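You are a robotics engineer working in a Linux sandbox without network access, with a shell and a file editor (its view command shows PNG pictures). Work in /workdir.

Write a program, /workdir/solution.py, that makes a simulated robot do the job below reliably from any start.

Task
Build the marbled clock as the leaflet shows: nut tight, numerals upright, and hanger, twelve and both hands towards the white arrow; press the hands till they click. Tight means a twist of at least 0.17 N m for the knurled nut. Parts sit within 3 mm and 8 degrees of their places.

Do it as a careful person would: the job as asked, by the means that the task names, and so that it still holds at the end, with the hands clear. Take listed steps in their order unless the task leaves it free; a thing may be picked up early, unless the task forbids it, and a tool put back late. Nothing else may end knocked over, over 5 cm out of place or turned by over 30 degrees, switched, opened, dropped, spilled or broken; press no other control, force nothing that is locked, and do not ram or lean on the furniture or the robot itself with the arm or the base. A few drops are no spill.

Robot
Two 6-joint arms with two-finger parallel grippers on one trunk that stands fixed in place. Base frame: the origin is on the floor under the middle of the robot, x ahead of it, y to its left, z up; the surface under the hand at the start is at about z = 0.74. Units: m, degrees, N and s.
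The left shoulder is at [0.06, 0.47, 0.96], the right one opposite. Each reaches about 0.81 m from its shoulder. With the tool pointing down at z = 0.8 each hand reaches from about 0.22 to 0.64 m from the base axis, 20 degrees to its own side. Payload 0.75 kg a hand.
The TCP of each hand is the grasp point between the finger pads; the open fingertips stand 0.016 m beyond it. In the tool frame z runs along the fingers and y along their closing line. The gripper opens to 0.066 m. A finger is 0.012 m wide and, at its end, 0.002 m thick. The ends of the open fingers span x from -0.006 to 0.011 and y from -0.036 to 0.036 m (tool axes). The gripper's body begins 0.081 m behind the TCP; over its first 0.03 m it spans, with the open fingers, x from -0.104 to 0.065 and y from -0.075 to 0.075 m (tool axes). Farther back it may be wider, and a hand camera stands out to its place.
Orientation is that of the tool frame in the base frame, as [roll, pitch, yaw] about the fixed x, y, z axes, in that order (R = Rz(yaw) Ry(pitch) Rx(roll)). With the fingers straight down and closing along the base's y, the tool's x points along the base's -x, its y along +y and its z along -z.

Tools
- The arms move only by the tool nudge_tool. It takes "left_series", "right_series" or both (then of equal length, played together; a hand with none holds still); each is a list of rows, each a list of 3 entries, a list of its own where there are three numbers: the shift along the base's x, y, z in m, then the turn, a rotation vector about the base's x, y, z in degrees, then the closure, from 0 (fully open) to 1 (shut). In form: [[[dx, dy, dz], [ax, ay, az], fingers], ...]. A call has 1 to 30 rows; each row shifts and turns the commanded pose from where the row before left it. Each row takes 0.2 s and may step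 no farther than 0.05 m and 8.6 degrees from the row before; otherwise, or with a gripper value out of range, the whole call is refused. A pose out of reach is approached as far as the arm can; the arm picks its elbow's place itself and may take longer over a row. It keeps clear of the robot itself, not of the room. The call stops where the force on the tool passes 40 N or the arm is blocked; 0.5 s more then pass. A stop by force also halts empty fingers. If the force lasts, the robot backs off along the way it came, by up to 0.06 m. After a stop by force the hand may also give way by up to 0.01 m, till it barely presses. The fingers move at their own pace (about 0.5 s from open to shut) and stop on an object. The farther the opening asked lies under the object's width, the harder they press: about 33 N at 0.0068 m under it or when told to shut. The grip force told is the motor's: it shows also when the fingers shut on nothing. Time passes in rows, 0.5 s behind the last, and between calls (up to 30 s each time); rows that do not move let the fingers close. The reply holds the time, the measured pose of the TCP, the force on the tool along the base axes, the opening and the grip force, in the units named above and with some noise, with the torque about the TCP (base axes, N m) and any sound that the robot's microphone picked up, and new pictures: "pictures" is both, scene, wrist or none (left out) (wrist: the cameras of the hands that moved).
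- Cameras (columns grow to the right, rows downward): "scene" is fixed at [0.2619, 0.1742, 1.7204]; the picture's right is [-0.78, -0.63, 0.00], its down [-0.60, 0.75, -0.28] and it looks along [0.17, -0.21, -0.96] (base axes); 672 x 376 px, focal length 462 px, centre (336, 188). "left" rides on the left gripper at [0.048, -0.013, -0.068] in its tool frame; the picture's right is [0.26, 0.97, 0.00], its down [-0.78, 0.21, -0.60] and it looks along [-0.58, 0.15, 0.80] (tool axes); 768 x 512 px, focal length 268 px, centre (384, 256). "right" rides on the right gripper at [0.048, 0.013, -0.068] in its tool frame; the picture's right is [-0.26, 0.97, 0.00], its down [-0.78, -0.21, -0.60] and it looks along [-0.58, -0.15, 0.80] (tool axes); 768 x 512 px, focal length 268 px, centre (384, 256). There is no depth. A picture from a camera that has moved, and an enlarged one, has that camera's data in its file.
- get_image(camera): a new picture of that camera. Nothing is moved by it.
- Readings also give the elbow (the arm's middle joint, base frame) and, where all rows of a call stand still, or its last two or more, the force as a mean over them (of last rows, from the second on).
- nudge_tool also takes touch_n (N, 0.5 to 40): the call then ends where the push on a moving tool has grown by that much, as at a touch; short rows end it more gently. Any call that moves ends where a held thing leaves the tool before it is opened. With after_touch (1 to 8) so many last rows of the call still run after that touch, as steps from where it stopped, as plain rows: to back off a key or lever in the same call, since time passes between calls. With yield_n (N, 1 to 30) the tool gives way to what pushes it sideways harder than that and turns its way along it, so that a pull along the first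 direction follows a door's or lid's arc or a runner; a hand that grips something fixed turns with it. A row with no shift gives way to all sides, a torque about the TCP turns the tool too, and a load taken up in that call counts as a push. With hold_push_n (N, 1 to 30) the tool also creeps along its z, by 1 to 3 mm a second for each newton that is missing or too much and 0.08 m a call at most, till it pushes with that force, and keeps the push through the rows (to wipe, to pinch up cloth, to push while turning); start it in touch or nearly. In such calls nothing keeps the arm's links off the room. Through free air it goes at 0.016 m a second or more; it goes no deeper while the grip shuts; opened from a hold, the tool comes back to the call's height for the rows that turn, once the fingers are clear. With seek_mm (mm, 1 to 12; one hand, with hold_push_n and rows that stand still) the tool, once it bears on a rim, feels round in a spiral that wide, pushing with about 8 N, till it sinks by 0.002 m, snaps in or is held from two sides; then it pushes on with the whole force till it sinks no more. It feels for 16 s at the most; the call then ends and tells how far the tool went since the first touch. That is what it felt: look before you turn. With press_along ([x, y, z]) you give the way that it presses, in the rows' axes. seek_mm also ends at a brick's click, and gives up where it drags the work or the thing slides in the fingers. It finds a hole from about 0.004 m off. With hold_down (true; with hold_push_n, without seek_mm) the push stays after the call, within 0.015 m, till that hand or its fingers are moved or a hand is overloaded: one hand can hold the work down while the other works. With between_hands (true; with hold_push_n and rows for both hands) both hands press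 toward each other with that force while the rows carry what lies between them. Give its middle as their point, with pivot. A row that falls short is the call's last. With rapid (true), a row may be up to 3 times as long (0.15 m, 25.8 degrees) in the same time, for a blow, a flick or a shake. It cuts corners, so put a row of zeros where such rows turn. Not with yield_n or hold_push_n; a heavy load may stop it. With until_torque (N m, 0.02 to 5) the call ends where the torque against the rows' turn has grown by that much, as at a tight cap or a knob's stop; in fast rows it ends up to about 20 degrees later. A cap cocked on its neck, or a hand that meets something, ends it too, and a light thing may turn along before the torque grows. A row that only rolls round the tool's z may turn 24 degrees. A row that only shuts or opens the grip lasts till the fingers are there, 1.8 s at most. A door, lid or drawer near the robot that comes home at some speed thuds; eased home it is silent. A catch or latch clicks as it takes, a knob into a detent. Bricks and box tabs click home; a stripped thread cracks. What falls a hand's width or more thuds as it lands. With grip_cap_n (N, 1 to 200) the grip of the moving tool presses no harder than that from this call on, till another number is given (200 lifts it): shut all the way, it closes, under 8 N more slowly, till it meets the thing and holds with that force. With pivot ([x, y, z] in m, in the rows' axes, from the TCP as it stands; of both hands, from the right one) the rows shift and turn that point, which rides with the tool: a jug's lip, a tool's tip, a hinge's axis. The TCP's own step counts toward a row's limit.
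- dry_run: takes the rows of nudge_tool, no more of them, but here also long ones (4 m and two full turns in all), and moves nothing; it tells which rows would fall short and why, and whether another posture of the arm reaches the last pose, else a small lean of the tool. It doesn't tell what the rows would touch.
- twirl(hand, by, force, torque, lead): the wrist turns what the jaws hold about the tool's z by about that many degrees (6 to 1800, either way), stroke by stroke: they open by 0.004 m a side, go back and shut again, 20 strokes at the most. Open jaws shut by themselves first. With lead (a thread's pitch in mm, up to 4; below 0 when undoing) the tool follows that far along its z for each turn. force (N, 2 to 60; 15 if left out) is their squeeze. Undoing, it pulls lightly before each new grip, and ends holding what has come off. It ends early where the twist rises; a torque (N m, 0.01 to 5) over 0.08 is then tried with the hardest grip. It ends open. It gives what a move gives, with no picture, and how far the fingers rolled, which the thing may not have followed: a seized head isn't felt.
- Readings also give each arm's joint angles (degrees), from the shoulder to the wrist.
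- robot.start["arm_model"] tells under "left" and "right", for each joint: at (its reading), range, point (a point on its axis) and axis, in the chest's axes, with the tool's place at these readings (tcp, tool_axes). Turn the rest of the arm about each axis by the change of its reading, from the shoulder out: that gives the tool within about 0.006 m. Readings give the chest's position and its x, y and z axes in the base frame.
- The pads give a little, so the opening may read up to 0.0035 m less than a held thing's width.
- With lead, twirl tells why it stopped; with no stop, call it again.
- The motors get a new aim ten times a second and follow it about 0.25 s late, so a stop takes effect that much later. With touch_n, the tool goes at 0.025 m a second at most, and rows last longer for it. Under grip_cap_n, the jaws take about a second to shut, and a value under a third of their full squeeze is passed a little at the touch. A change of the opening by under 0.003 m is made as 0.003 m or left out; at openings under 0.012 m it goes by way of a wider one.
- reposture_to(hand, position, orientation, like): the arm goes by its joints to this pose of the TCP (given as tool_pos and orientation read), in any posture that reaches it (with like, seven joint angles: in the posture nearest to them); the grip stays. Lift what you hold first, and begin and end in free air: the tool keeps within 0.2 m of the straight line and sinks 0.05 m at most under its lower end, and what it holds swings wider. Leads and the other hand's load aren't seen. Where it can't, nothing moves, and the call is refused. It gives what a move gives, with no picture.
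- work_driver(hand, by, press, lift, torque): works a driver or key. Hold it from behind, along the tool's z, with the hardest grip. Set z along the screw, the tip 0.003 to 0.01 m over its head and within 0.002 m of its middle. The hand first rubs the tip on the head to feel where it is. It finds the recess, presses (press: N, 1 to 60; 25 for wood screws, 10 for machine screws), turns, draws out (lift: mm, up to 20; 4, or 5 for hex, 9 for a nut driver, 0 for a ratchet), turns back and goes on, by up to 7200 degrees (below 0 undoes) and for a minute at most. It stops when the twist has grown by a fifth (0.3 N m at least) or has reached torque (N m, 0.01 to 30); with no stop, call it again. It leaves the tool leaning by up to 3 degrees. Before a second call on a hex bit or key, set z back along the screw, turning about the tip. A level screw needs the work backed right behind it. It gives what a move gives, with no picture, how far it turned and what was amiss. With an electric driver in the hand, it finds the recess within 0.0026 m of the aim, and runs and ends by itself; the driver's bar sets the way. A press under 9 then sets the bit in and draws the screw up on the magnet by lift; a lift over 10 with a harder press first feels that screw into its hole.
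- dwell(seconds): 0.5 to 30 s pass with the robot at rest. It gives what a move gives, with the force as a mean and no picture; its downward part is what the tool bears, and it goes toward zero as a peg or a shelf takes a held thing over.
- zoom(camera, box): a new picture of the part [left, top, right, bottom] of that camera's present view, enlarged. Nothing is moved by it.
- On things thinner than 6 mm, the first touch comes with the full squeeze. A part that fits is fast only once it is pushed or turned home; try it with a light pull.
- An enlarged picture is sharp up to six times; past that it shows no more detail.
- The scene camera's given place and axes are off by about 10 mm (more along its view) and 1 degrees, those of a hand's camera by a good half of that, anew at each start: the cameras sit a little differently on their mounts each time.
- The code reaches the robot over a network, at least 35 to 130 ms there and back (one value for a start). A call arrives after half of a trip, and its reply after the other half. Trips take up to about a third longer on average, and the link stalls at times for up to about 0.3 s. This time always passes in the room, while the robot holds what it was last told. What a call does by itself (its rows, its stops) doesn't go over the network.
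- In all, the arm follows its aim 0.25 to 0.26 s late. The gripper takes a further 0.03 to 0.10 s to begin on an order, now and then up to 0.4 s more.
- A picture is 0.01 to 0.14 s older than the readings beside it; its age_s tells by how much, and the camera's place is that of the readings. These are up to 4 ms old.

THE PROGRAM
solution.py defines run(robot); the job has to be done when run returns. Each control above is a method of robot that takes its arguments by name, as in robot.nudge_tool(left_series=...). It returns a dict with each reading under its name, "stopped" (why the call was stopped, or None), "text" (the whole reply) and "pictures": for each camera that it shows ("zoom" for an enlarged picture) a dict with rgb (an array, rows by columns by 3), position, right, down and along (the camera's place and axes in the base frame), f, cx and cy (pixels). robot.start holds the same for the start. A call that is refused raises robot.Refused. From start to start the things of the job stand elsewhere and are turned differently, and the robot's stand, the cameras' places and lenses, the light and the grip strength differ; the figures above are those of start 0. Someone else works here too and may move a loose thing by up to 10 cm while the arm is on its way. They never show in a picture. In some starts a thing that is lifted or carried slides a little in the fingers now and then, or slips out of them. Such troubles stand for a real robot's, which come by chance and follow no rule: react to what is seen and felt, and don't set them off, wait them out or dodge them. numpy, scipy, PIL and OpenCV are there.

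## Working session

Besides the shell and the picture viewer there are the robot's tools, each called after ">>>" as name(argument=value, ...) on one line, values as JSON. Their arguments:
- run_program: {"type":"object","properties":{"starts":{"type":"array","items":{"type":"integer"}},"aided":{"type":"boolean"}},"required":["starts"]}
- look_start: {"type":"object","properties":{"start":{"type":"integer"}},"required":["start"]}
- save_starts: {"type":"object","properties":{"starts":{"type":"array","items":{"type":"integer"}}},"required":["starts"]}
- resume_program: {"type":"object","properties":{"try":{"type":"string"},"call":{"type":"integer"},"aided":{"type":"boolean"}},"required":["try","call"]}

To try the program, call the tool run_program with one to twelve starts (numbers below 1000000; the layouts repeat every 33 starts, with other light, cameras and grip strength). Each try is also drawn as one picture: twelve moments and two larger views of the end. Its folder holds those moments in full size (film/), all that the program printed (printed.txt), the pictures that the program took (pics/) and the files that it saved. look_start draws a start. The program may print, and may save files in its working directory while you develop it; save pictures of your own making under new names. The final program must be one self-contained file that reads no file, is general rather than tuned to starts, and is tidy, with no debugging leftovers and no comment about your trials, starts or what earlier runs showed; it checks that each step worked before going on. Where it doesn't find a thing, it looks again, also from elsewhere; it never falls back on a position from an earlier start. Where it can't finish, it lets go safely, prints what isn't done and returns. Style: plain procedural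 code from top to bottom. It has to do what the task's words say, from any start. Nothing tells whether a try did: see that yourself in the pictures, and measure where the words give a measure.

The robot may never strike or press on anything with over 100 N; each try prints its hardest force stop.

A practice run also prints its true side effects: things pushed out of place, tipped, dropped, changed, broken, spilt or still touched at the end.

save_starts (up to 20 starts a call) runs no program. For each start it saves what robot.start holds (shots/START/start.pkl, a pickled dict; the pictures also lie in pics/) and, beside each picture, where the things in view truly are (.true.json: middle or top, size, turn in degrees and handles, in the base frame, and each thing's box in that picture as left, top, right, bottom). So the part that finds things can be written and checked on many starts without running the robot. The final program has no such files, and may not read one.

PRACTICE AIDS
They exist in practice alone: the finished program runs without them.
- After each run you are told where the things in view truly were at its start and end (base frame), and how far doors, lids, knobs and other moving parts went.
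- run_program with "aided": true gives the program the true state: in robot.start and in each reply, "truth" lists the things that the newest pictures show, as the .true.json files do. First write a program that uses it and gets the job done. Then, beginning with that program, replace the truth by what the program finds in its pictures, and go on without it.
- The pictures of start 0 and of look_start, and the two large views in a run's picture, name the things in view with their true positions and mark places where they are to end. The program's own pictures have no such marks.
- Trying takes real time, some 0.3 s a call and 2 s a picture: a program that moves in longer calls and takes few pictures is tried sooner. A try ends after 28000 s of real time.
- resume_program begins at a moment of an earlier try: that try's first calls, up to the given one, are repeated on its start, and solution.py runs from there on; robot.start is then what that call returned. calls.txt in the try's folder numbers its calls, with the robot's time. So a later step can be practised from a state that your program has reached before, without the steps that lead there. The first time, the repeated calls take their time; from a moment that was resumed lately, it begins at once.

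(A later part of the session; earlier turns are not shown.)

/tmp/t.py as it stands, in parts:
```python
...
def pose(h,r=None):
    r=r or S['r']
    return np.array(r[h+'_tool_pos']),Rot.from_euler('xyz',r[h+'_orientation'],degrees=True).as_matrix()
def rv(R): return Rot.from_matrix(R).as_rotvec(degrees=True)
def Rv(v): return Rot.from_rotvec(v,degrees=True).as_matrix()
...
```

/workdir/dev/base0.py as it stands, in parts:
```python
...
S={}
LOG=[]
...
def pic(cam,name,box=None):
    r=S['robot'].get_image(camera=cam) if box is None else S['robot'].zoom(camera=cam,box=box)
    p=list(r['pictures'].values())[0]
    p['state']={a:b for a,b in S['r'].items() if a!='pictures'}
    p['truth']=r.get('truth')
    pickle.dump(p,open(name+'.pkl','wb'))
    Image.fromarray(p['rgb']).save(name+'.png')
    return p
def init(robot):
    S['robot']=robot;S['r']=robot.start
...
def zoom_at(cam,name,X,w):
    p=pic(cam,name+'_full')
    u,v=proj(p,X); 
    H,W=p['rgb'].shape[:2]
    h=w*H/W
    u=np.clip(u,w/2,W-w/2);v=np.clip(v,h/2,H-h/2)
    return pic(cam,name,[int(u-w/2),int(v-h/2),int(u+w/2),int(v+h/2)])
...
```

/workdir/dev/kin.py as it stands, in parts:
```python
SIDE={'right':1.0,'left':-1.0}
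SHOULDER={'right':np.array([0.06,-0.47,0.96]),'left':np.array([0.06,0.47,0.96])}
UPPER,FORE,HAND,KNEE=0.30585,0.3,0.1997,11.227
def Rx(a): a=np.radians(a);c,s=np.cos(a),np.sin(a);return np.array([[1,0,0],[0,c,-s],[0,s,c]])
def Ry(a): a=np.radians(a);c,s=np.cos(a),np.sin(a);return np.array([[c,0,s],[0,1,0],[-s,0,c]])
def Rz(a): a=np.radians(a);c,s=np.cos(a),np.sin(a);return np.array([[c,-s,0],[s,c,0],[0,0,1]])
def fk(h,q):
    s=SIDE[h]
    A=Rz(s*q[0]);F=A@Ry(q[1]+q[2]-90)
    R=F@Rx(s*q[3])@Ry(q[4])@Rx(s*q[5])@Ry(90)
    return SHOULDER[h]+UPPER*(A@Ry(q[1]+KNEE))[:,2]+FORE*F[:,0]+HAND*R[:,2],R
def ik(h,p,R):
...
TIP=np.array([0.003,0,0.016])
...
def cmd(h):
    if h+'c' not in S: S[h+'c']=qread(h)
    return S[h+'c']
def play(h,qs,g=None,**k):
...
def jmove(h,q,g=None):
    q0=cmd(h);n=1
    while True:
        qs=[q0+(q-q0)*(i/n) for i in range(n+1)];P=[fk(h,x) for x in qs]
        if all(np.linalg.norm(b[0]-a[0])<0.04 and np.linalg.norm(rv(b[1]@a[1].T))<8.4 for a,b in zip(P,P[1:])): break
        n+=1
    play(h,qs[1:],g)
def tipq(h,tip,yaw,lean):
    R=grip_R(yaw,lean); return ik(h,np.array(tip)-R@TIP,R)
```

View /workdir/pics/a.png

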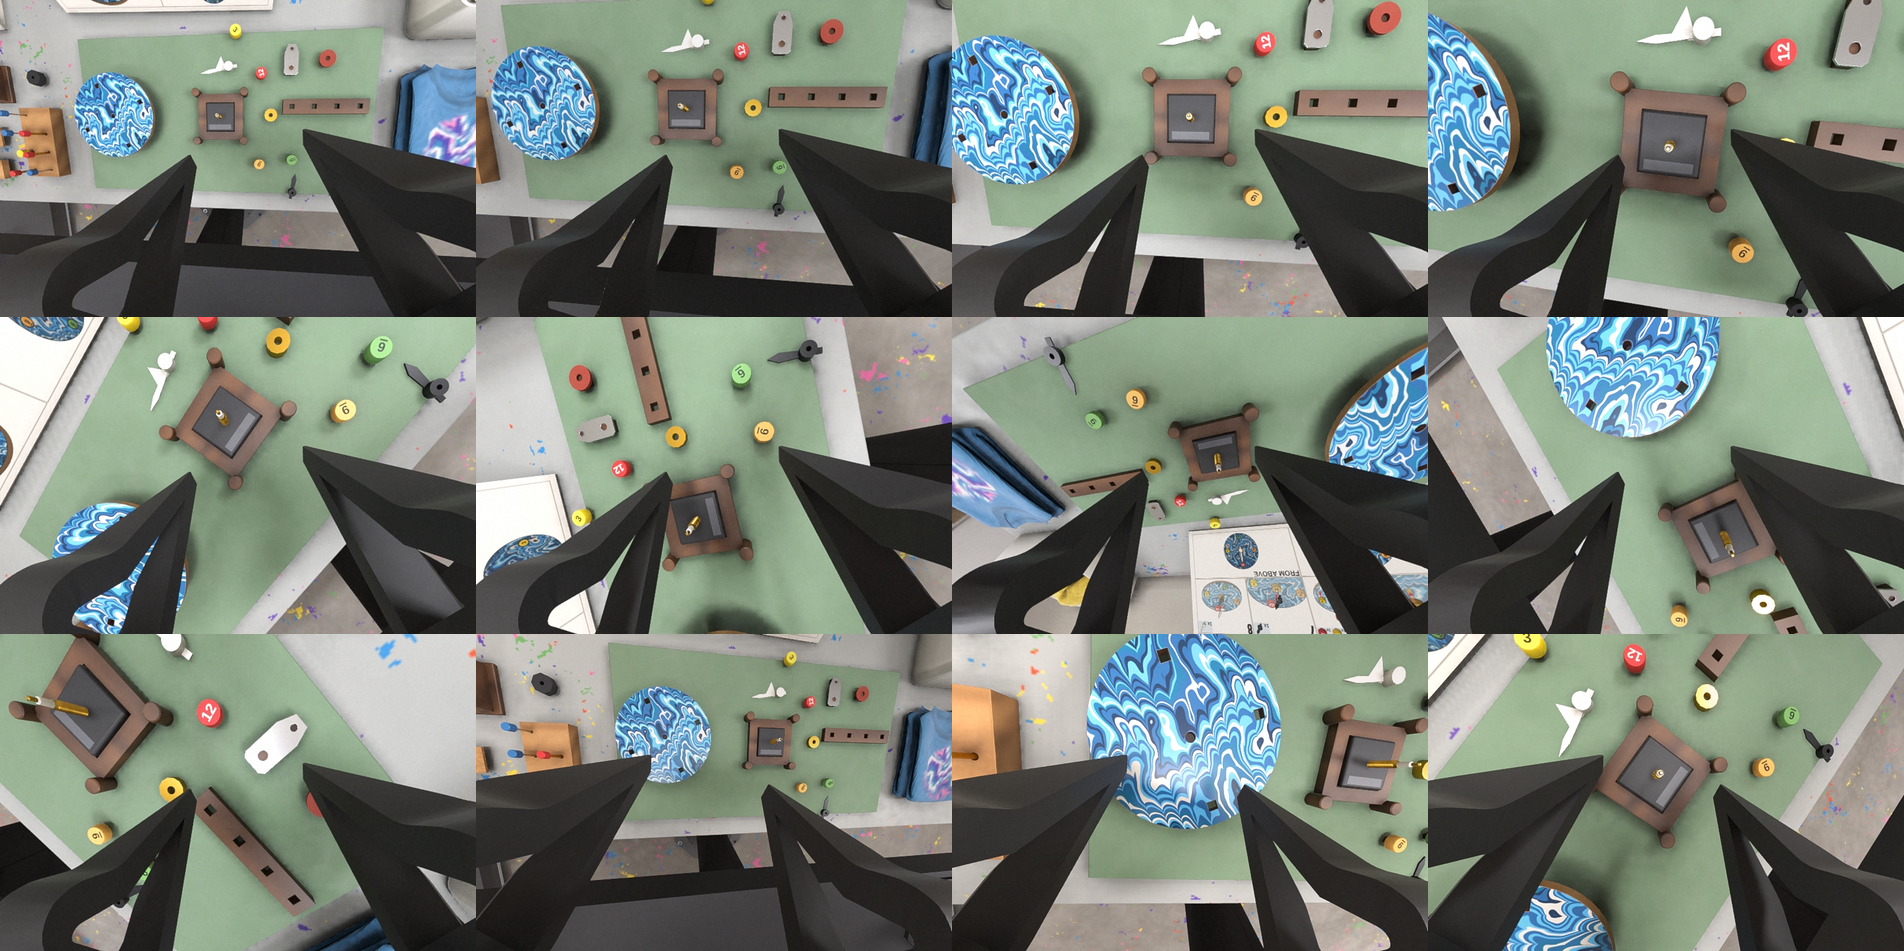

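```bash
cd /workdir; cat > dev/off.py <<'E'
import numpy as np, pickle, cv2, glob, json
from scipy.spatial.transform import Rotation as Rot
from scipy.optimize import least_squares
from scipy import ndimage as ndi
np.set_printoptions(precision=4,suppress=True,linewidth=200)
exec(open('/workdir/dev/base0.py').read()); exec(open('/workdir/dev/kin.py').read())
def load(f): return pickle.load(open(f,'rb'))
def campose(p):
    R=np.array([p['right'],p['down'],p['along']]).T
    return np.array(p['position']),Rot.from_matrix(R).as_matrix()
def prj(p,c,R,X):
    d=(X-c)@R
    return d[:,:2]/d[:,2:]*p['f']+[p['cx'],p['cy']]
def rectify(p,c,R,z,x0,x1,y0,y1,res):
    xs=np.arange(x1,x0,-res);ys=np.arange(y1,y0,-res)
    X=np.stack(np.broadcast_arrays(xs[:,None],ys[None,:],z),-1)
    uv=prj(p,c,R,X.reshape(-1,3)).reshape(len(xs),len(ys),2).astype(np.float32)-0.5
    return cv2.remap(p['rgb'],uv[...,0],uv[...,1],cv2.INTER_CUBIC)
def save(f,im): cv2.imwrite(f,im[...,::-1])
E
python3 - <<'E'
exec(open('/workdir/dev/off.py').read())
p=load('runs/007_start0/c00.pkl')
a=cv2.resize(p['rgb'][20:380,100:640],None,fx=2,fy=2,interpolation=cv2.INTER_CUBIC)
p=load('runs/007_start33/c04.pkl')
b=cv2.resize(p['rgb'][100:280,300:480],None,fx=4,fy=4,interpolation=cv2.INTER_NEAREST)
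save('pics/a.png',np.hstack([a,b]))
E
```

```text
(no output)
```

View /workdir/pics/a.png

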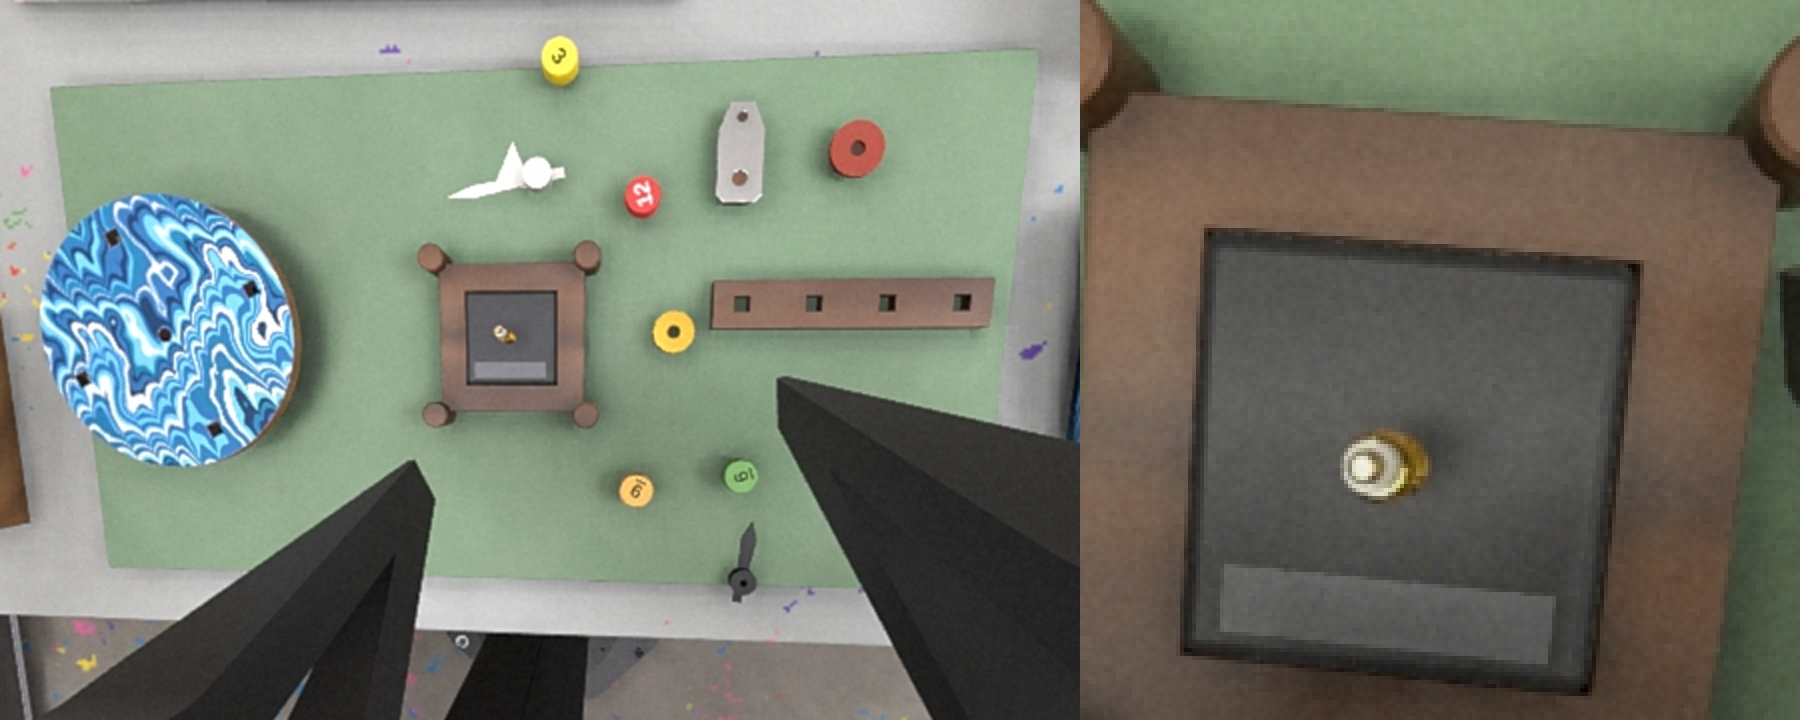

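```bash
cd /workdir; cat > dev/ba.py <<'E'
exec(open('/workdir/dev/off.py').read())
O=np.array([0.45,-0.05,0.0])
def seg(a,b,n,m=0.08):
    t=np.linspace(m,1-m,n)[:,None];a=np.array(a,float);b=np.array(b,float)
    return a+(b-a)*t,np.tile((b-a)/np.linalg.norm(b-a),(n,1))
def circ(c,r,n):
    a=np.arange(n)*2*np.pi/n
    return np.array(c)+r*np.c_[np.cos(a),np.sin(a),0*a],np.c_[-np.sin(a),np.cos(a),0*a]
def rect(x0,x1,y0,y1,z,n,m=0.08,yaw=0,c=(0,0,0)):
    P=[(x0,y0,z),(x1,y0,z),(x1,y1,z),(x0,y1,z)]
    L=[seg(P[i],P[(i+1)%4],n,m) for i in range(4)]
    return np.vstack([l[0] for l in L])@Rz(yaw).T+c,np.vstack([l[1] for l in L])@Rz(yaw).T
G0=dict(ch=45.,cz=766.,pp=45.,pr=8.,pz=773.,rx0=1.,rx1=30.,ry0=-280.,ry1=-120.,rz=760.,hx=15.,hy=-140.,hs=40.,hh=4.5,fz=790.,fr=80.,sq=62.,sh=4.5,fh=4.5,lx0=-24.,lx1=-14.,ly=22.,lz=768.,ph=28.5)
def model(g,coarse=False):
    g={k:v/1000 for k,v in g.items()};M=[]
    M.append(('board',)+rect(-.16,.16,-.3,.3,.752,40,0.02))
    M.append(('cradle',)+rect(-g['ch'],g['ch'],-g['ch'],g['ch'],g['cz'],12,0.2))
    M.append(('rack',)+rect(g['rx0'],g['rx1'],g['ry0'],g['ry1'],g['rz'],12))
    M.append(('face',)+circ((0,.205,g['fz']),g['fr'],90))
    if not coarse:
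        for sx in(1,-1):
            for sy in (1,-1): M.append(('post',)+circ((sx*g['pp'],sy*g['pp'],g['pz']),g['pr'],16))
        h=g['hh']
        for i in range(4):
            M.append(('rh',)+rect(-h,h,-h,h,g['rz'],3,0.25,0,(g['hx'],g['hy']-i*g['hs'],0)))
        h=g['sh']
        for i in range(4):
            M.append(('fs',)+rect(g['sq']-h,g['sq']+h,-h,h,g['fz'],3,0.25,25+90*i,(0,.205,0)))
        M.append(('fh',)+circ((0,.205,g['fz']),g['fh'],12))
        M.append(('lab',)+rect(g['lx0'],g['lx1'],-g['ly'],g['ly'],g['lz'],6,0.15))
    return np.vstack([m[1] for m in M])+O,np.vstack([m[2] for m in M]),np.concatenate([[m[0]]*len(m[1]) for m in M])
def search(p,c,R,X,T,L,nm,coarse):
    im=p['im']
    uv=prj(p,c,R,X);t=prj(p,c,R,X+T*1e-4)-uv;t/=np.linalg.norm(t,axis=1)[:,None]
    n=np.c_[-t[:,1],t[:,0]]
    s=np.arange(-L-3,L+3.01,0.5)
    q=(uv[:,None]+s[None,:,None]*n[:,None]-0.5).astype(np.float32)
    pr=cv2.remap(im,q[...,0],q[...,1],cv2.INTER_LINEAR)
    H,W=im.shape[:2]
    ok=((X-c)@R[:,2]>0.02)&(uv[:,0]>4)&(uv[:,1]>4)&(uv[:,0]<W-4)&(uv[:,1]<H-4)
    dark=cv2.remap(p['fing'],q[...,0],q[...,1],cv2.INTER_LINEAR,borderValue=1)>0.1
    if coarse:
        gr=np.clip((pr[...,1]-np.maximum(pr[...,0],pr[...,2]))/(pr.sum(-1)+20)*20,0,1)
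        d=(gr[:,6:]-gr[:,:-6])*np.where(nm=='board',1,-1)[:,None]*-1*-1
        d=-d if False else d
        d=np.pad(d,((0,0),(3,3)))*p['sg']; thr=0.4
    else:
        d=np.linalg.norm(ndi.gaussian_filter1d(pr,1.0,axis=1,order=1),axis=-1)*2; thr=8
    d[dark]=0; d[:,:6]=0;d[:,-6:]=0
    k=d.argmax(1);i=np.arange(len(k));k=np.clip(k,1,len(s)-2)
    a,b,e=d[i,k-1],d[i,k],d[i,k+1]
    off=s[k]+0.5*np.clip(0.5*(a-e)/np.minimum(a-2*b+e,-1e-6),-1,1)
    ok&=(b>thr)&(a>0)&(e>0)
    if not coarse:
        # only edges whose side wall is hidden, or wide enough to be told apart
        out=np.cross(T,[0,0,1.]);hole=np.isin(nm,['rh','fs','fh']);out[hole]*=-1
        v=c-X; facing=(v*out).sum(1)/v[:,2]
        ok&=(facing<0)|(nm=='lab')|(facing*0.008*p['f']/v[:,2]>5)
    return uv+off[:,None]*n,n,ok
def prep(p):
    p['im']=p['rgb'].astype(np.float32)
    g=cv2.GaussianBlur(p['im'],(0,0),1.5)
    dk=((g.max(-1)<85)&(g.max(-1)-g.min(-1)<14)).astype(np.uint8)
    dk=cv2.morphologyEx(dk,cv2.MORPH_OPEN,np.ones((3,3)))
    l,_=ndi.label(dk); keep=np.unique(l[-1][l[-1]>0])
    p['fing']=cv2.dilate(np.isin(l,keep).astype(np.uint8),np.ones((9,9))).astype(np.float32)
    p['sg']=-1
def app(c,R,x): return c+x[:3]/1000,Rv(x[3:])@R
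def fitpose(p,c,R,g,sched):
    c0,R0=c,R;x=np.zeros(6)
    for L,coarse in sched:
        X,T,nm=model(g,coarse)
        e,n,ok=search(p,*app(c0,R0,x),X,T,L,nm,coarse)
        f=lambda x:np.r_[((prj(p,*app(c0,R0,x),X[ok])-e[ok])*n[ok]).sum(1),x[:3]/20,x[3:]/6]
        r=least_squares(f,x,loss='cauchy',f_scale=max(L/5,0.4));x=r.x
    return app(c0,R0,x)+(np.median(abs(r.fun)),ok.sum())
def overlay(p,c,R,g,k=2):
    im=cv2.resize(p['rgb'],None,fx=k,fy=k,interpolation=cv2.INTER_CUBIC)
    X,T,nm=model(g)
    for u,v in prj(p,c,R,X):
        if abs(u)<2000 and abs(v)<2000: cv2.circle(im,(int((u*k-.5)*16),int((v*k-.5)*16)),20,(255,0,255),-1,cv2.LINE_AA,4)
    return im
E
python3 - <<'E'
exec(open('/workdir/dev/ba.py').read())
ims=[]
for f in ['c00','c02']:
    p=load(f'runs/007_start0/{f}.pkl');prep(p)
    c,R=campose(p)
    c1,R1,m,n=fitpose(p,c,R,G0,[(30,1),(30,1),(15,1),(8,1),(4,1)])
    print((c1-c)*1000,rv(R1@R.T),m,n)
    ims.append(overlay(p,c1,R1,G0)[:700])
save('pics/a.png',np.vstack(ims))
E
```

```text
[ 9.0104 10.0826  4.0965] [-2.3876 -1.0103 -1.2087] 0.5339902075989387 259
[8.8715 6.0965 0.7168] [-1.594  -1.0172 -0.9893] 0.5760684441708067 147
```

View /workdir/pics/a.png

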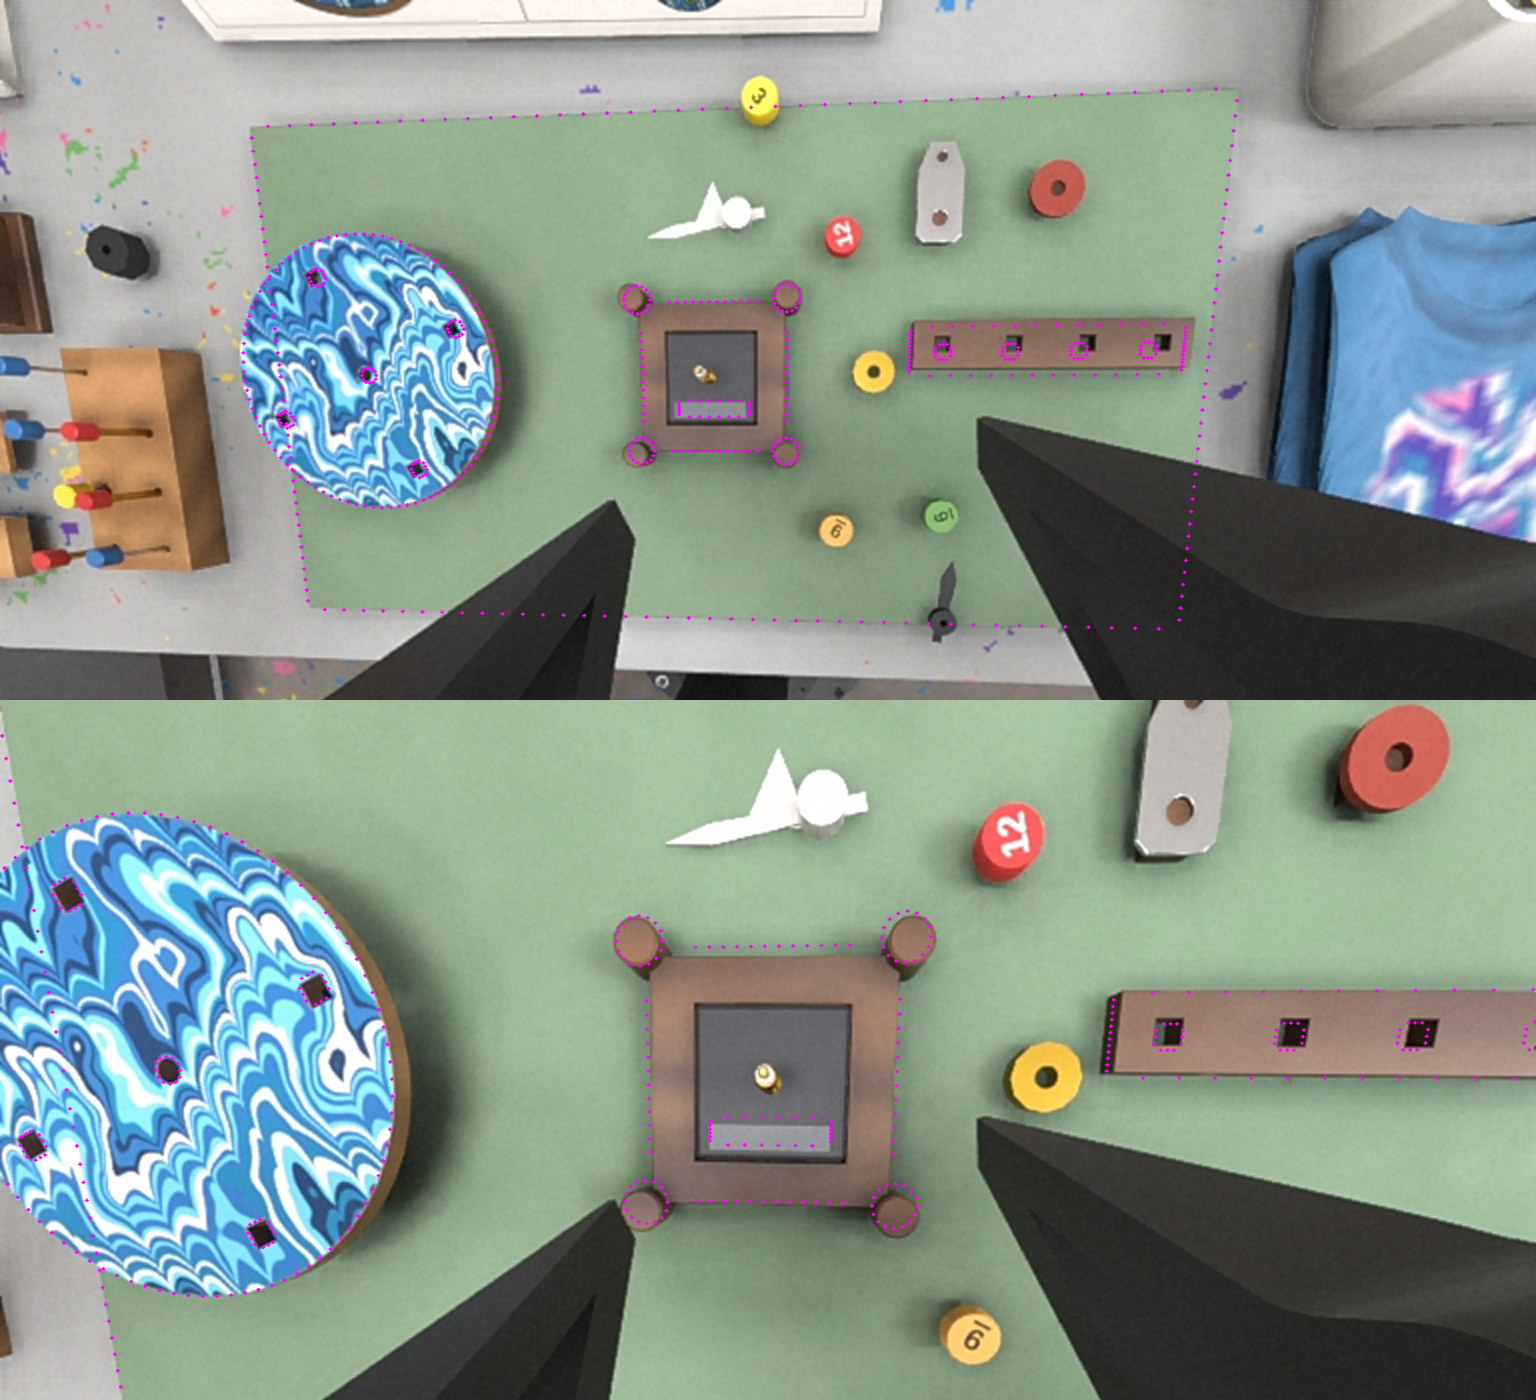

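```bash
cd /workdir; cat > dev/ba2.py <<'E'
exec(open('/workdir/dev/ba.py').read())
g=dict(G0); g.update(rx0=4.5,rx1=33.,ry0=-284.,ry1=-122.,hx=19.,hs=42.,ch=44.5,lx0=-24.5,lx1=-15.)
ps=[]
for s in (0,33,66):
  for f in sorted(glob.glob(f'runs/007_start{s}/c??.pkl')):
    p=load(f);prep(p);p['n']=f[9:-4]
    c,R=campose(p)
    c1,R1,m,n=fitpose(p,c,R,g,[(30,1),(30,1),(15,1),(8,1),(4,1),(3,0)])
    p['c'],p['R'],p['m']=c1,R1,m
    ps.append(p)
keys=list(g)
for it in range(4):
    H=np.zeros((len(keys),)*2);b=np.zeros(len(keys))
    X,T,nm=model(g)
    dX=[(model({**g,k:g[k]+0.01})[0]-X)/0.01 for k in keys]
    for p in ps:
        p['c'],p['R'],p['m'],p['k']=fitpose(p,p['c'],p['R'],g,[(2.5,0)])
        if p['m']>0.5: continue
        c,R=p['c'],p['R']
        e,n,ok=search(p,c,R,X,T,2.5,nm,0)
        f=lambda c,R,X:((prj(p,c,R,X[ok])-e[ok])*n[ok]).sum(1)
        r=f(c,R,X)
        Jp=np.array([(f(*app(c,R,np.eye(6)[i]*.01),X)-r)/.01 for i in range(6)]).T
        Jg=np.array([(f(c,R,X+d*.01)-r)/.01 for d in dX]).T
        w=1/np.sqrt(1+(r/.4)**2)
        Jp*=w[:,None];Jg*=w[:,None];r*=w
        P=np.linalg.pinv(Jp);Jg-=Jp@(P@Jg);r-=Jp@(P@r)
        H+=Jg.T@Jg;b-=Jg.T@r
    for k in('fr','fz'): i=keys.index(k);H[i,i]+=1e5
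    d=np.linalg.solve(H+np.eye(len(keys))*1,b)
    for k,x in zip(keys,d): g[k]+=x
print({k:round(float(v),2) for k,v in g.items()})
for p in ps:
    c,R=campose(p)
    h='right' if int(p['n'][-2:])<17 else 'left'
    t,Rt=pose(h,p['state'])
    D=p['R']@R.T
    if p['n'].startswith('start0') : print(p['n'],round(p['m'],2),p['k'],np.round((p['c']-c)*1000,1),np.round(rv(D),2),np.round(rv(Rt.T@D@Rt),2),np.round(Rt.T@(c-t)*1000,1),np.round(rv(Rt.T@R),2))
    for k in('im','fing','rgb'): del p[k]
pickle.dump(ps,open('dev/ps.pkl','wb'))
E
time python3 dev/ba2.py
```

```text
{'ch': 44.86, 'cz': 764.69, 'pp': 46.46, 'pr': 8.0, 'pz': 773.11, 'rx0': 5.91, 'rx1': 33.91, 'ry0': -283.63, 'ry1': -123.25, 'rz': 761.93, 'hx': 19.88, 'hy': -140.39, 'hs': 42.1, 'hh': 4.69, 'fz': 790.01, 'fr': 80.0, 'sq': 62.18, 'sh': 4.16, 'fh': 4.2, 'lx0': -24.28, 'lx1': -15.01, 'ly': 22.14, 'lz': 769.49, 'ph': 28.5}
start0/c00 0.32 348 [10.3  5.3  2.9] [-1.97 -0.87 -1.01] [-2.36  0.34 -0.11] [ 47.8  12.6 -68.7] [-25.7  -33.3  100.89]
start0/c01 0.3 346 [11.1  6.5  3.2] [-1.98 -0.88 -0.6 ] [-2.17  0.34 -0.47] [ 47.8  12.9 -68.3] [-25.77 -33.31 100.87]
start0/c02 0.32 305 [11.5  6.8  2.7] [-1.92 -0.8  -0.52] [-2.07  0.28 -0.48] [ 47.5  13.  -68.4] [-25.74 -33.39 100.85]
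start0/c03 0.55 143 [ 6.  12.   9.3] [-2.84 -2.38 -0.69] [-3.41  1.28 -0.98] [ 47.6  12.8 -68.1] [-25.73 -33.4  100.82]
start0/c04 0.51 132 [7.9 8.  7.7] [-1.6  -1.98 -0.69] [-2.25  1.31 -0.39] [ 47.4  12.7 -68.2] [-25.73 -33.32 100.89]
start0/c05 0.31 288 [11.   2.4  4.6] [-1.9  -1.55 -0.88] [-1.85  1.84  0.07] [ 47.6  12.8 -68.3] [-25.72 -33.38 100.82]
start0/c06 0.28 179 [ 7.9 -2.7  6.7] [-2.04 -2.07 -1.31] [-0.89  2.85  1.13] [ 48.   13.2 -68.1] [-25.66 -33.36 100.86]
start0/c07 0.21 111 [ 1.2 -6.4  6.5] [-2.82 -1.86 -1.28] [0.93 2.8  2.08] [ 48.   12.8 -68.2] [-25.65 -33.32 100.85]
start0/c08 0.25 293 [-2.5 -8.8  1.1] [-2.98 -1.01 -0.69] [2.16 2.08 1.16] [ 48.1  12.8 -68. ] [-25.68 -33.32 100.82]
start0/c09 0.68 210 [-5.1 -2.   0.6] [-2.4  -0.13 -0.53] [ 2.39 -0.1   0.55] [ 47.8  12.3 -68.1] [-25.67 -33.41 100.83]
start0/c10 0.15 170 [-10.7   7.3  -4. ] [-3.01 -0.29  0.39] [ 1.77 -2.48  0.19] [ 47.4  12.4 -68.2] [-25.67 -33.41 100.82]
start0/c11 0.39 150 [-4.7 12.2 -2.4] [-1.94  0.86  1.07] [ 1.25 -1.95 -0.52] [ 47.5  12.6 -68.4] [-25.66 -33.41 100.8 ]
start0/c12 0.3 161 [-1.3 12.6 -2.2] [-2.29  0.53  0.67] [ 0.28 -2.36 -0.6 ] [ 47.5  12.6 -68.3] [-25.71 -33.45 100.76]
start0/c13 0.37 92 [-5.4 30.  -1. ] [-4.05  1.1   1.11] [-0.48 -4.07 -1.44] [ 47.5  12.8 -68.2] [-25.7  -33.4  100.85]
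start0/c14 0.23 73 [-0.3 15.4 -0.7] [-1.03  1.7   1.62] [ 1.84 -1.58 -0.84] [ 47.4  12.4 -68.5] [-25.66 -33.41 100.81]
start0/c15 0.22 75 [-3.6 13.2 -0.5] [-1.29  1.83  1.84] [ 2.47 -1.31 -0.75] [ 47.7  12.8 -68.3] [-25.7  -33.44 100.85]
start0/c16 0.0 0 [0. 0. 0.] [0. 0. 0.] [-0.  0. -0.] [ 47.2  12.7 -68.3] [-25.66 -33.49 100.86]
start0/c17 0.21 375 [-0.2 -1.9 -3.6] [-1.91  0.65  1.68] [-0.95 -0.2  -2.44] [ 47.9 -13.3 -67.3] [-31.23 -24.01  72.51]
start0/c18 0.29 294 [ 1.4  0.  -2.6] [-1.77  0.59  2.56] [-0.42 -0.18 -3.13] [ 47.9 -13.3 -67.2] [-31.19 -23.93  72.49]
start0/c19 0.36 221 [ 2.3  2.9 -3. ] [-1.94  0.54  2.83] [-0.46 -0.29 -3.43] [ 47.8 -13.1 -67.5] [-31.19 -23.99  72.49]
start0/c20 0.35 187 [ 0.2  5.5 -5.5] [-1.66  0.63  2.48] [ 0.2  -1.48 -2.66] [ 48.1 -12.6 -67. ] [-31.22 -23.99  72.46]
start0/c21 0.34 206 [-1.6  4.7 -6.3] [-1.36  1.01  1.99] [ 1.12 -1.7  -1.64] [ 48.3 -12.  -67.3] [-31.2  -24.03  72.48]
start0/c22 0.26 178 [-6.3  0.2 -2.1] [-2.6   0.95  2.37] [ 2.62  0.94 -2.35] [ 46.8 -11.9 -67.7] [-31.1  -23.99  72.49]
start0/c23 0.26 130 [ 0.9 -0.5  3.4] [-2.39 -0.2   3.66] [ 2.27  2.34 -2.92] [ 46.8 -13.3 -67.7] [-31.23 -23.95  72.42]
start0/c24 0.38 154 [ 2.2 -0.5  2.2] [-2.28  0.25  3.24] [ 1.05  2.12 -3.19] [ 47.  -13.5 -68.1] [-31.2  -23.96  72.45]
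start0/c25 0.32 168 [1.8 0.5 1.4] [-2.53  0.26  2.84] [ 0.58  2.26 -3.02] [ 47.3 -13.8 -67.7] [-31.21 -23.97  72.5 ]
real	0m12.787s
user	0m11.850s
sys	0m0.774s
```

```bash
cd /workdir; cat > dev/ba3.py <<'E'
exec(open('/workdir/dev/ba.py').read())
g=dict(ch=45,cz=764.7,pp=46.5,pr=8,pz=773,rx0=6,rx1=34,ry0=-283.5,ry1=-123,rz=761.7,hx=20,hy=-140.2,hs=42,hh=4.7,fz=790,fr=80,sq=62,sh=4.2,fh=4.2,lx0=-24.3,lx1=-15,ly=22.1,lz=769,ph=28.5)
def axes(h,q):
    s=SIDE[h];A=Rz(s*q[0]);F=A@Ry(q[1]+q[2]-90);B=F@Rx(s*q[3]);C=B@Ry(q[4])
    e=SHOULDER[h]+UPPER*(A@Ry(q[1]+KNEE))[:,2];w=e+FORE*F[:,0]
    return np.array([[0,0,s],A[:,1],A[:,1],s*F[:,0],B[:,1],s*C[:,0]]),np.array([SHOULDER[h],SHOULDER[h],e,w,w,w])
def basis(h,p):
    c,R=campose(p); t,Rt=pose(h,p['state']); q=ik(h,t,Rt)
    a,o=axes(h,q);B=[];sg=[]
    d=np.pi/180
    def rot(ax,pt): return np.r_[np.cross(ax,c-pt)*d*1000,ax]
    for i in range(3): B.append(np.r_[np.eye(3)[i],0,0,0]);sg.append(PB)
    for i in range(2): B.append(rot(np.eye(3)[i],SHOULDER[h]));sg.append(PR)
    for i in range(6): B.append(rot(a[i],o[i]));sg.append(2)
    for i in range(3): B.append(np.r_[Rt[:,i],0,0,0]);sg.append(5)
    for i in range(3): B.append(np.r_[0,0,0,Rt[:,i]]);sg.append(1)
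    com=o[3]+0.08*Rt[:,2]-0.01*Rt[:,0]
    for i in (1,2,3,4): B.append(rot(a[i],o[i])*(np.cross(com-o[i],[0,0,-1])@a[i])/(0.5,0.5,0.3,0.08,0.08)[i]);sg.append(PG)
    return np.array(B).T,np.array(sg)
import sys
PB,PR,PG=[float(x) for x in sys.argv[1:4]]
X,T,nm=model(g)
for s in (0,33,66):
  for h,ids in(('right',range(16)),('left',range(17,26))):
    ps=[load(f'runs/007_start{s}/c{i:02d}.pkl') for i in ids]
    for p in ps: prep(p);p['B'],sg=basis(h,p)
    H=np.diag(1/sg**2);b=np.zeros(len(sg));x=b*0
    for rep in range(2):
      H=np.diag(1/sg**2);b=np.zeros(len(sg))
      for k,p in enumerate(ps):
        c0,R0=campose(p); x0=p['B']@x
        c,R,m,n=fitpose(p,*app(c0,R0,x0),g,([(30,1),(30,1),(15,1)] if k==0 and rep==0 else [])+[(10,1),(5,1),(3,0),(2.5,0)])
        e,n,ok=search(p,c,R,X,T,2.5,nm,0)
        f=lambda c,R:((prj(p,c,R,X[ok])-e[ok])*n[ok]).sum(1)
        r=f(c,R);J=np.array([(f(*app(c,R,np.eye(6)[i]*.01))-r)/.01 for i in range(6)]).T/np.sqrt(1+(r/.4)**2)[:,None]
        C=np.linalg.inv(J.T@J/1.5**2+np.eye(6)*1e-4)+np.diag([.5]*3+[.15]*3)**2
        p['y']=np.r_[(c-c0)*1000,rv(R@R0.T)];p['m']=m;p['C']=C
        W=np.linalg.inv(C)
        H+=p['B'].T@W@p['B'];b+=p['B'].T@W@p['y']
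        if rep==0: x=np.linalg.solve(H,b)
      x=np.linalg.solve(H,b)
    print(s,h,np.round(x,1))
    E=[]
    for p in ps:
        r=p['y']-p['B']@x; c,R=campose(p); t,Rt=pose(h,p['state'])
        E.append(np.r_[r[:3]+np.cross(np.radians(r[3:]),(t+Rt@TIP-c))*1000,r[3:]])
        if s==0 and len(sys.argv)>4:print('   ',round(p['m'],2),np.round(E[-1],2),np.round(np.sqrt(np.diag(p['C'])),1))
    print('   rms',np.round(np.sqrt((np.array(E)**2).mean(0)),2))
E
python3 dev/ba3.py 5 2 2 v;  python3 dev/ba3.py 0.01 0.01 0.01
```

```text
0 right [ 4.4  1.3  1.9 -0.1  0.   0.7  0.7 -0.5 -2.2  1.9  1.2  8.9 -2.1  3.2 -0.   0.   0.4 -0.3 -0.1  0.1  0.1]
    0.33 [-0.66 -0.47 -0.38  0.02 -0.16  0.09] [1.2 1.  0.6 0.2 0.2 0.2]
    0.34 [-0.17  0.03 -0.09  0.01 -0.12  0.05] [0.8 0.7 0.5 0.2 0.2 0.2]
    0.29 [ 0.59  0.12 -0.39  0.01  0.15  0.08] [0.7 0.6 0.5 0.2 0.2 0.2]
    0.21 [ 0.59  0.3  -0.67 -0.05  0.3   0.09] [0.6 0.6 0.5 0.2 0.2 0.2]
    0.24 [ 0.67  0.15 -0.59 -0.08  0.31  0.11] [0.6 0.6 0.5 0.2 0.2 0.2]
    0.27 [ 0.04 -0.08 -0.63 -0.02 -0.28  0.02] [0.7 0.6 0.5 0.2 0.2 0.2]
    0.34 [-0.18  0.42 -0.07 -0.19 -0.22  0.  ] [0.7 0.6 0.6 0.2 0.2 0.2]
    0.22 [-0.27  0.63 -0.01 -0.21 -0.15 -0.18] [0.9 1.3 0.7 0.3 0.2 0.2]
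    0.26 [-0.53 -0.33 -0.32 -0.   -0.37 -0.03] [0.8 0.7 0.6 0.2 0.2 0.2]
    0.67 [ 0.77 -1.08  4.1   0.62  0.54 -0.03] [0.9 0.8 0.7 0.2 0.2 0.2]
    0.21 [-1.38  0.29 -0.46 -0.06 -0.37  0.05] [1.  0.7 0.6 0.2 0.2 0.2]
    0.3 [-0.22 -0.28 -0.07  0.22 -0.09 -0.02] [0.7 0.7 0.5 0.2 0.2 0.2]
    0.37 [-0.05 -0.91 -0.9   0.13 -0.17 -0.02] [0.7 0.7 0.5 0.2 0.2 0.2]
    0.26 [ 0.13  0.11 -0.14 -0.03  0.01 -0.  ] [0.6 0.7 0.5 0.2 0.2 0.2]
    0.19 [ 0.06  0.2   0.42 -0.07  0.17 -0.02] [1.  0.8 0.7 0.2 0.3 0.2]
    0.14 [-0.2  -0.22  0.36 -0.1   0.1   0.08] [2.1 1.5 1.  0.4 0.5 0.2]
   rms [0.54 0.45 1.11 0.19 0.25 0.07]
0 left [-6.1  1.9 -0.1  0.  -0.9 -0.8  1.2 -0.2  2.7 -1.   0.5  3.8  1.7  2.5  0.4  0.4 -0.2 -0.3 -0.2 -0.1 -0. ]
    0.21 [ 0.25  0.15 -0.31 -0.02 -0.04  0.02] [1.1 0.7 0.7 0.2 0.2 0.2]
    0.25 [ 0.34 -0.28  0.21  0.04  0.06 -0.01] [1.  0.6 0.6 0.2 0.2 0.2]
    0.39 [ 0.41 -0.03 -0.02 -0.09  0.18 -0.06] [0.7 0.6 0.5 0.2 0.2 0.2]
    0.33 [-0.15  0.01 -0.2   0.01 -0.12 -0.  ] [0.6 0.6 0.5 0.2 0.2 0.2]
    0.38 [-0.3  -0.11 -0.36  0.04 -0.01  0.05] [0.6 0.6 0.6 0.2 0.2 0.2]
    0.32 [-0.02 -0.12 -0.13  0.01  0.01 -0.01] [0.7 0.7 0.6 0.2 0.2 0.2]
    0.29 [-0.28  0.42  0.06 -0.22 -0.06 -0.01] [0.7 0.8 0.5 0.2 0.2 0.2]
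    0.33 [-0.25  0.25  0.36 -0.01 -0.08  0.03] [0.7 0.7 0.6 0.2 0.2 0.2]
    0.3 [ 0.23  0.05  0.26  0.21  0.18 -0.07] [0.7 0.7 0.6 0.2 0.2 0.2]
   rms [0.27 0.2  0.24 0.11 0.1  0.04]
33 right [ 3.2  1.9 -1.2 -0.1 -0.1  0.5  0.4 -0.3 -2.   2.   2.  -3.5  0.3 -0.8 -0.1 -0.3  0.5  0.  -0.4 -0.4 -0.1]
   rms [0.44 0.37 0.4  0.12 0.18 0.05]
33 left [-4.8  1.4  0.1 -0.2 -0.9 -0.8  1.1 -0.2  2.6 -1.   0.3 -5.2 -4.5 -0.3  0.1 -0.2  0.1 -0.1 -0.1  0.1 -0. ]
   rms [0.24 0.23 0.18 0.11 0.08 0.05]
66 right [ 3.6  1.1  2.8 -0.1 -0.1  0.6  0.7 -0.3 -2.1  1.9  1.4 -1.6  3.   2.9  0.3 -0.2  0.2 -0.2 -0.3  0.1  0.3]
   rms [0.56 0.5  0.9  0.15 0.23 0.06]
66 left [-5.5  1.4  0.8 -0.  -0.8 -0.9  0.8 -0.4  2.6 -1.   0.2  5.6  0.3 -3.8 -0.1  0.1 -0.1  0.   0.1 -0.1  0. ]
   rms [0.22 0.29 0.27 0.1  0.14 0.03]
0 right [ 0.   0.   0.   0.  -0.   0.4  1.  -1.5 -2.3  2.1  1.  10.1 -2.3  2.1  0.2 -0.2  0.4 -0.  -0.  -0.   0. ]
   rms [0.62 1.   0.83 0.2  0.19 0.11]
0 left [-0.   0.  -0.   0.  -0.  -0.4 -0.5  1.   2.1 -1.3  1.1  3.5  1.4  2.2  0.8  0.6 -0.3  0.   0.   0.   0. ]
   rms [0.96 0.96 0.89 0.2  0.24 0.13]
33 right [ 0.   0.   0.   0.  -0.   0.4  1.  -1.5 -2.2  2.1  1.9 -3.6  0.  -0.2 -0.1 -0.4  0.5 -0.  -0.  -0.   0. ]
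   rms [1.05 0.84 0.88 0.2  0.27 0.13]
33 left [-0.   0.  -0.   0.  -0.  -0.4 -0.4  0.8  2.1 -1.3  0.8 -5.3 -4.8 -1.   0.4 -0.1  0.1  0.   0.   0.   0. ]
   rms [0.85 0.83 0.71 0.18 0.23 0.11]
66 right [ 0.   0.   0.   0.  -0.   0.4  0.9 -1.5 -2.3  2.1  1.2 -0.6  2.8  1.   0.3 -0.3  0.2 -0.  -0.  -0.   0. ]
   rms [0.8  0.8  1.15 0.21 0.26 0.13]
66 left [-0.   0.  -0.   0.  -0.  -0.5 -0.4  0.8  2.1 -1.3  0.7  5.6  0.  -4.8  0.2  0.2 -0.2  0.   0.   0.   0. ]
   rms [0.91 0.86 0.84 0.17 0.25 0.11]
```

```bash
cd /workdir
cat dev/base0.py dev/kin.py > solution.py; cat >> solution.py <<'E'
def rep(h,q):
    p,R=fk(h,q)
    S['r']=S['robot'].reposture_to(hand=h,position=list(p),orientation=list(Rot.from_matrix(R).as_euler('xyz',degrees=True)),like=list(np.insert(q,2,0)))
    S[h+'c']=q.copy()
    LOG.append((h,np.array([q]),{a:b for a,b in S['r'].items() if a!='pictures'}))
def run(robot):
    init(robot)
    rep('left',tipq('left',[0.35,0.55,0.98],-30,0))
    h='right'
    q0=tipq(h,[0.45,-0.05,0.87],10,30)
    rep(h,q0)
    for i in range(3): play(h,[q0])
    for j,a in enumerate([.25,.25,.25,.6,.4,.5]):
        for k in [1,2,3,4,5,6,5,4,3,2,1,0,-1,-2,-3,-4,-5,-6,-5,-4,-3,-2,-1,0,1,2,2,2,2]:
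            q=q0.copy();q[j]+=a*k;play(h,[q])
    pickle.dump(LOG,open('log.pkl','wb'))
    for g in (0,0.4,0.7,1.0):
        play(h,[q0]*4,g); p=pic(h,f'own{g}',[284,156,540,327]); print(S['r']['right_opening'])
    play(h,[q0]*4,0)
    rep(h,tipq(h,[0.40,-0.05,0.93],180,0))
    R=Rz(-90)@Ry(-100)@np.diag([1.,-1,-1])
    R=Rz(-90)@Ry(-125)@np.diag([1.,-1,-1]) if 0 else Rz(90)@Ry(60)@np.diag([1.,-1,-1])
    rep('left',ik('left',np.array([0.40,0.13,0.97]),R))
    for k,(yaw,g) in enumerate([(180,0),(180,1),(90,1),(90,0.7)]):
        jmove(h,tipq(h,[0.40,-0.05,0.93],yaw,0),g);play(h,[cmd(h)]*4)
        pic('left',f'side{k}')
        zoom_at('left',f'sidez{k}',[0.40,-0.05,0.94],140)
E
```

```text
(no output)
```

>>> run_program(starts=[0,66])

```text
start 0: the program ran to its end; ended at 176 s after 210 calls; force stops 0; side effects: none; picture: runs/008_start0/film.png
truly, at the start (base frame, m): clock hanger middle [0.555, -0.185, 0.761], turned -90.0 degrees; rubber washer middle [0.555, -0.25, 0.761], turned 90.0 degrees; marbled clock face middle [0.45, 0.155, 0.786], turned -65.0 degrees; numeral twelve peg middle [0.531, -0.129, 0.76], turned 15.0 degrees; numeral three peg middle [0.606, -0.08, 0.76], turned -137.0 degrees; numeral six peg middle [0.366, -0.193, 0.76], turned 20.0 degrees; numeral nine peg middle [0.356, -0.129, 0.76], turned 64.0 degrees; knurled nut middle [0.454, -0.15, 0.756], turned -58.0 degrees; hour hand middle [0.307, -0.202, 0.756], turned -98.0 degrees; minute hand middle [0.543, -0.045, 0.757], turned 10.0 degrees; clock movement middle [0.45, -0.05, 0.78], turned -90.0 degrees; green lesson board middle [0.45, -0.05, 0.761], turned -90.0 degrees; thin pin middle [0.336, 0.335, 0.774], turned 90.0 degrees; thick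 pin middle [0.374, 0.335, 0.774], turned 90.0 degrees; thick pin middle [0.415, 0.336, 0.774], turned 90.0 degrees; folded paint shirt middle [0.43, -0.485, 0.771], turned -89.0 degrees
truly, at the end (base frame, m): clock hanger middle [0.555, -0.185, 0.761], turned -90.0 degrees; rubber washer middle [0.555, -0.25, 0.761], turned 90.0 degrees; marbled clock face middle [0.45, 0.155, 0.786], turned -65.0 degrees; numeral twelve peg middle [0.531, -0.129, 0.76], turned 15.0 degrees; numeral three peg middle [0.606, -0.08, 0.76], turned -137.0 degrees; numeral six peg middle [0.366, -0.193, 0.76], turned 20.0 degrees; numeral nine peg middle [0.356, -0.129, 0.76], turned 64.0 degrees; knurled nut middle [0.454, -0.15, 0.756], turned -58.0 degrees; hour hand middle [0.307, -0.202, 0.756], turned -98.0 degrees; minute hand middle [0.543, -0.045, 0.757], turned 10.0 degrees; clock movement middle [0.45, -0.05, 0.78], turned -90.0 degrees; green lesson board middle [0.45, -0.05, 0.761], turned -90.0 degrees; thick pin middle [0.415, 0.336, 0.774], turned 90.0 degrees; thick pin middle [0.374, 0.335, 0.774], turned 90.0 degrees; thin pin middle [0.336, 0.335, 0.774], turned 90.0 degrees; pin block middle [0.395, 0.355, 0.753], turned -90.0 degrees
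0.066
0.04
0.0199
0.0

start 66: the program ran to its end; ended at 173 s after 210 calls; force stops 0; side effects: none; picture: runs/008_start66/film.png
truly, at the start (base frame, m): clock hanger middle [0.555, -0.185, 0.761], turned -90.0 degrees; rubber washer middle [0.555, -0.25, 0.761], turned 90.0 degrees; marbled clock face middle [0.45, 0.155, 0.786], turned -65.0 degrees; numeral twelve peg middle [0.531, -0.129, 0.76], turned 15.0 degrees; numeral three peg middle [0.606, -0.08, 0.76], turned -137.0 degrees; numeral six peg middle [0.366, -0.193, 0.76], turned 20.0 degrees; numeral nine peg middle [0.356, -0.129, 0.76], turned 64.0 degrees; knurled nut middle [0.454, -0.15, 0.756], turned -58.0 degrees; hour hand middle [0.307, -0.202, 0.756], turned -98.0 degrees; minute hand middle [0.543, -0.045, 0.757], turned 10.0 degrees; clock movement middle [0.45, -0.05, 0.78], turned -90.0 degrees; green lesson board middle [0.45, -0.05, 0.761], turned -90.0 degrees; folded paint shirt middle [0.43, -0.485, 0.771], turned -89.0 degrees; folded paint shirt middle [0.44, -0.481, 0.75], turned -91.0 degrees; thin pin middle [0.336, 0.335, 0.774], turned 90.0 degrees; thick pin middle [0.374, 0.335, 0.774], turned 90.0 degrees
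truly, at the end (base frame, m): clock hanger middle [0.555, -0.185, 0.761], turned -90.0 degrees; rubber washer middle [0.555, -0.25, 0.761], turned 90.0 degrees; marbled clock face middle [0.45, 0.155, 0.786], turned -65.0 degrees; numeral twelve peg middle [0.531, -0.129, 0.76], turned 15.0 degrees; numeral three peg middle [0.606, -0.08, 0.76], turned -137.0 degrees; numeral six peg middle [0.366, -0.193, 0.76], turned 20.0 degrees; numeral nine peg middle [0.356, -0.129, 0.76], turned 64.0 degrees; knurled nut middle [0.454, -0.15, 0.756], turned -58.0 degrees; hour hand middle [0.307, -0.202, 0.756], turned -98.0 degrees; minute hand middle [0.543, -0.045, 0.757], turned 10.0 degrees; clock movement middle [0.45, -0.05, 0.78], turned -90.0 degrees; green lesson board middle [0.45, -0.05, 0.761], turned -90.0 degrees; thick pin middle [0.415, 0.336, 0.774], turned 90.0 degrees; thick pin middle [0.374, 0.335, 0.774], turned 90.0 degrees; pin block middle [0.395, 0.355, 0.753], turned -90.0 degrees; thick pin middle [0.335, 0.374, 0.774], turned 90.0 degrees
0.066
0.04
0.0199
0.0
```

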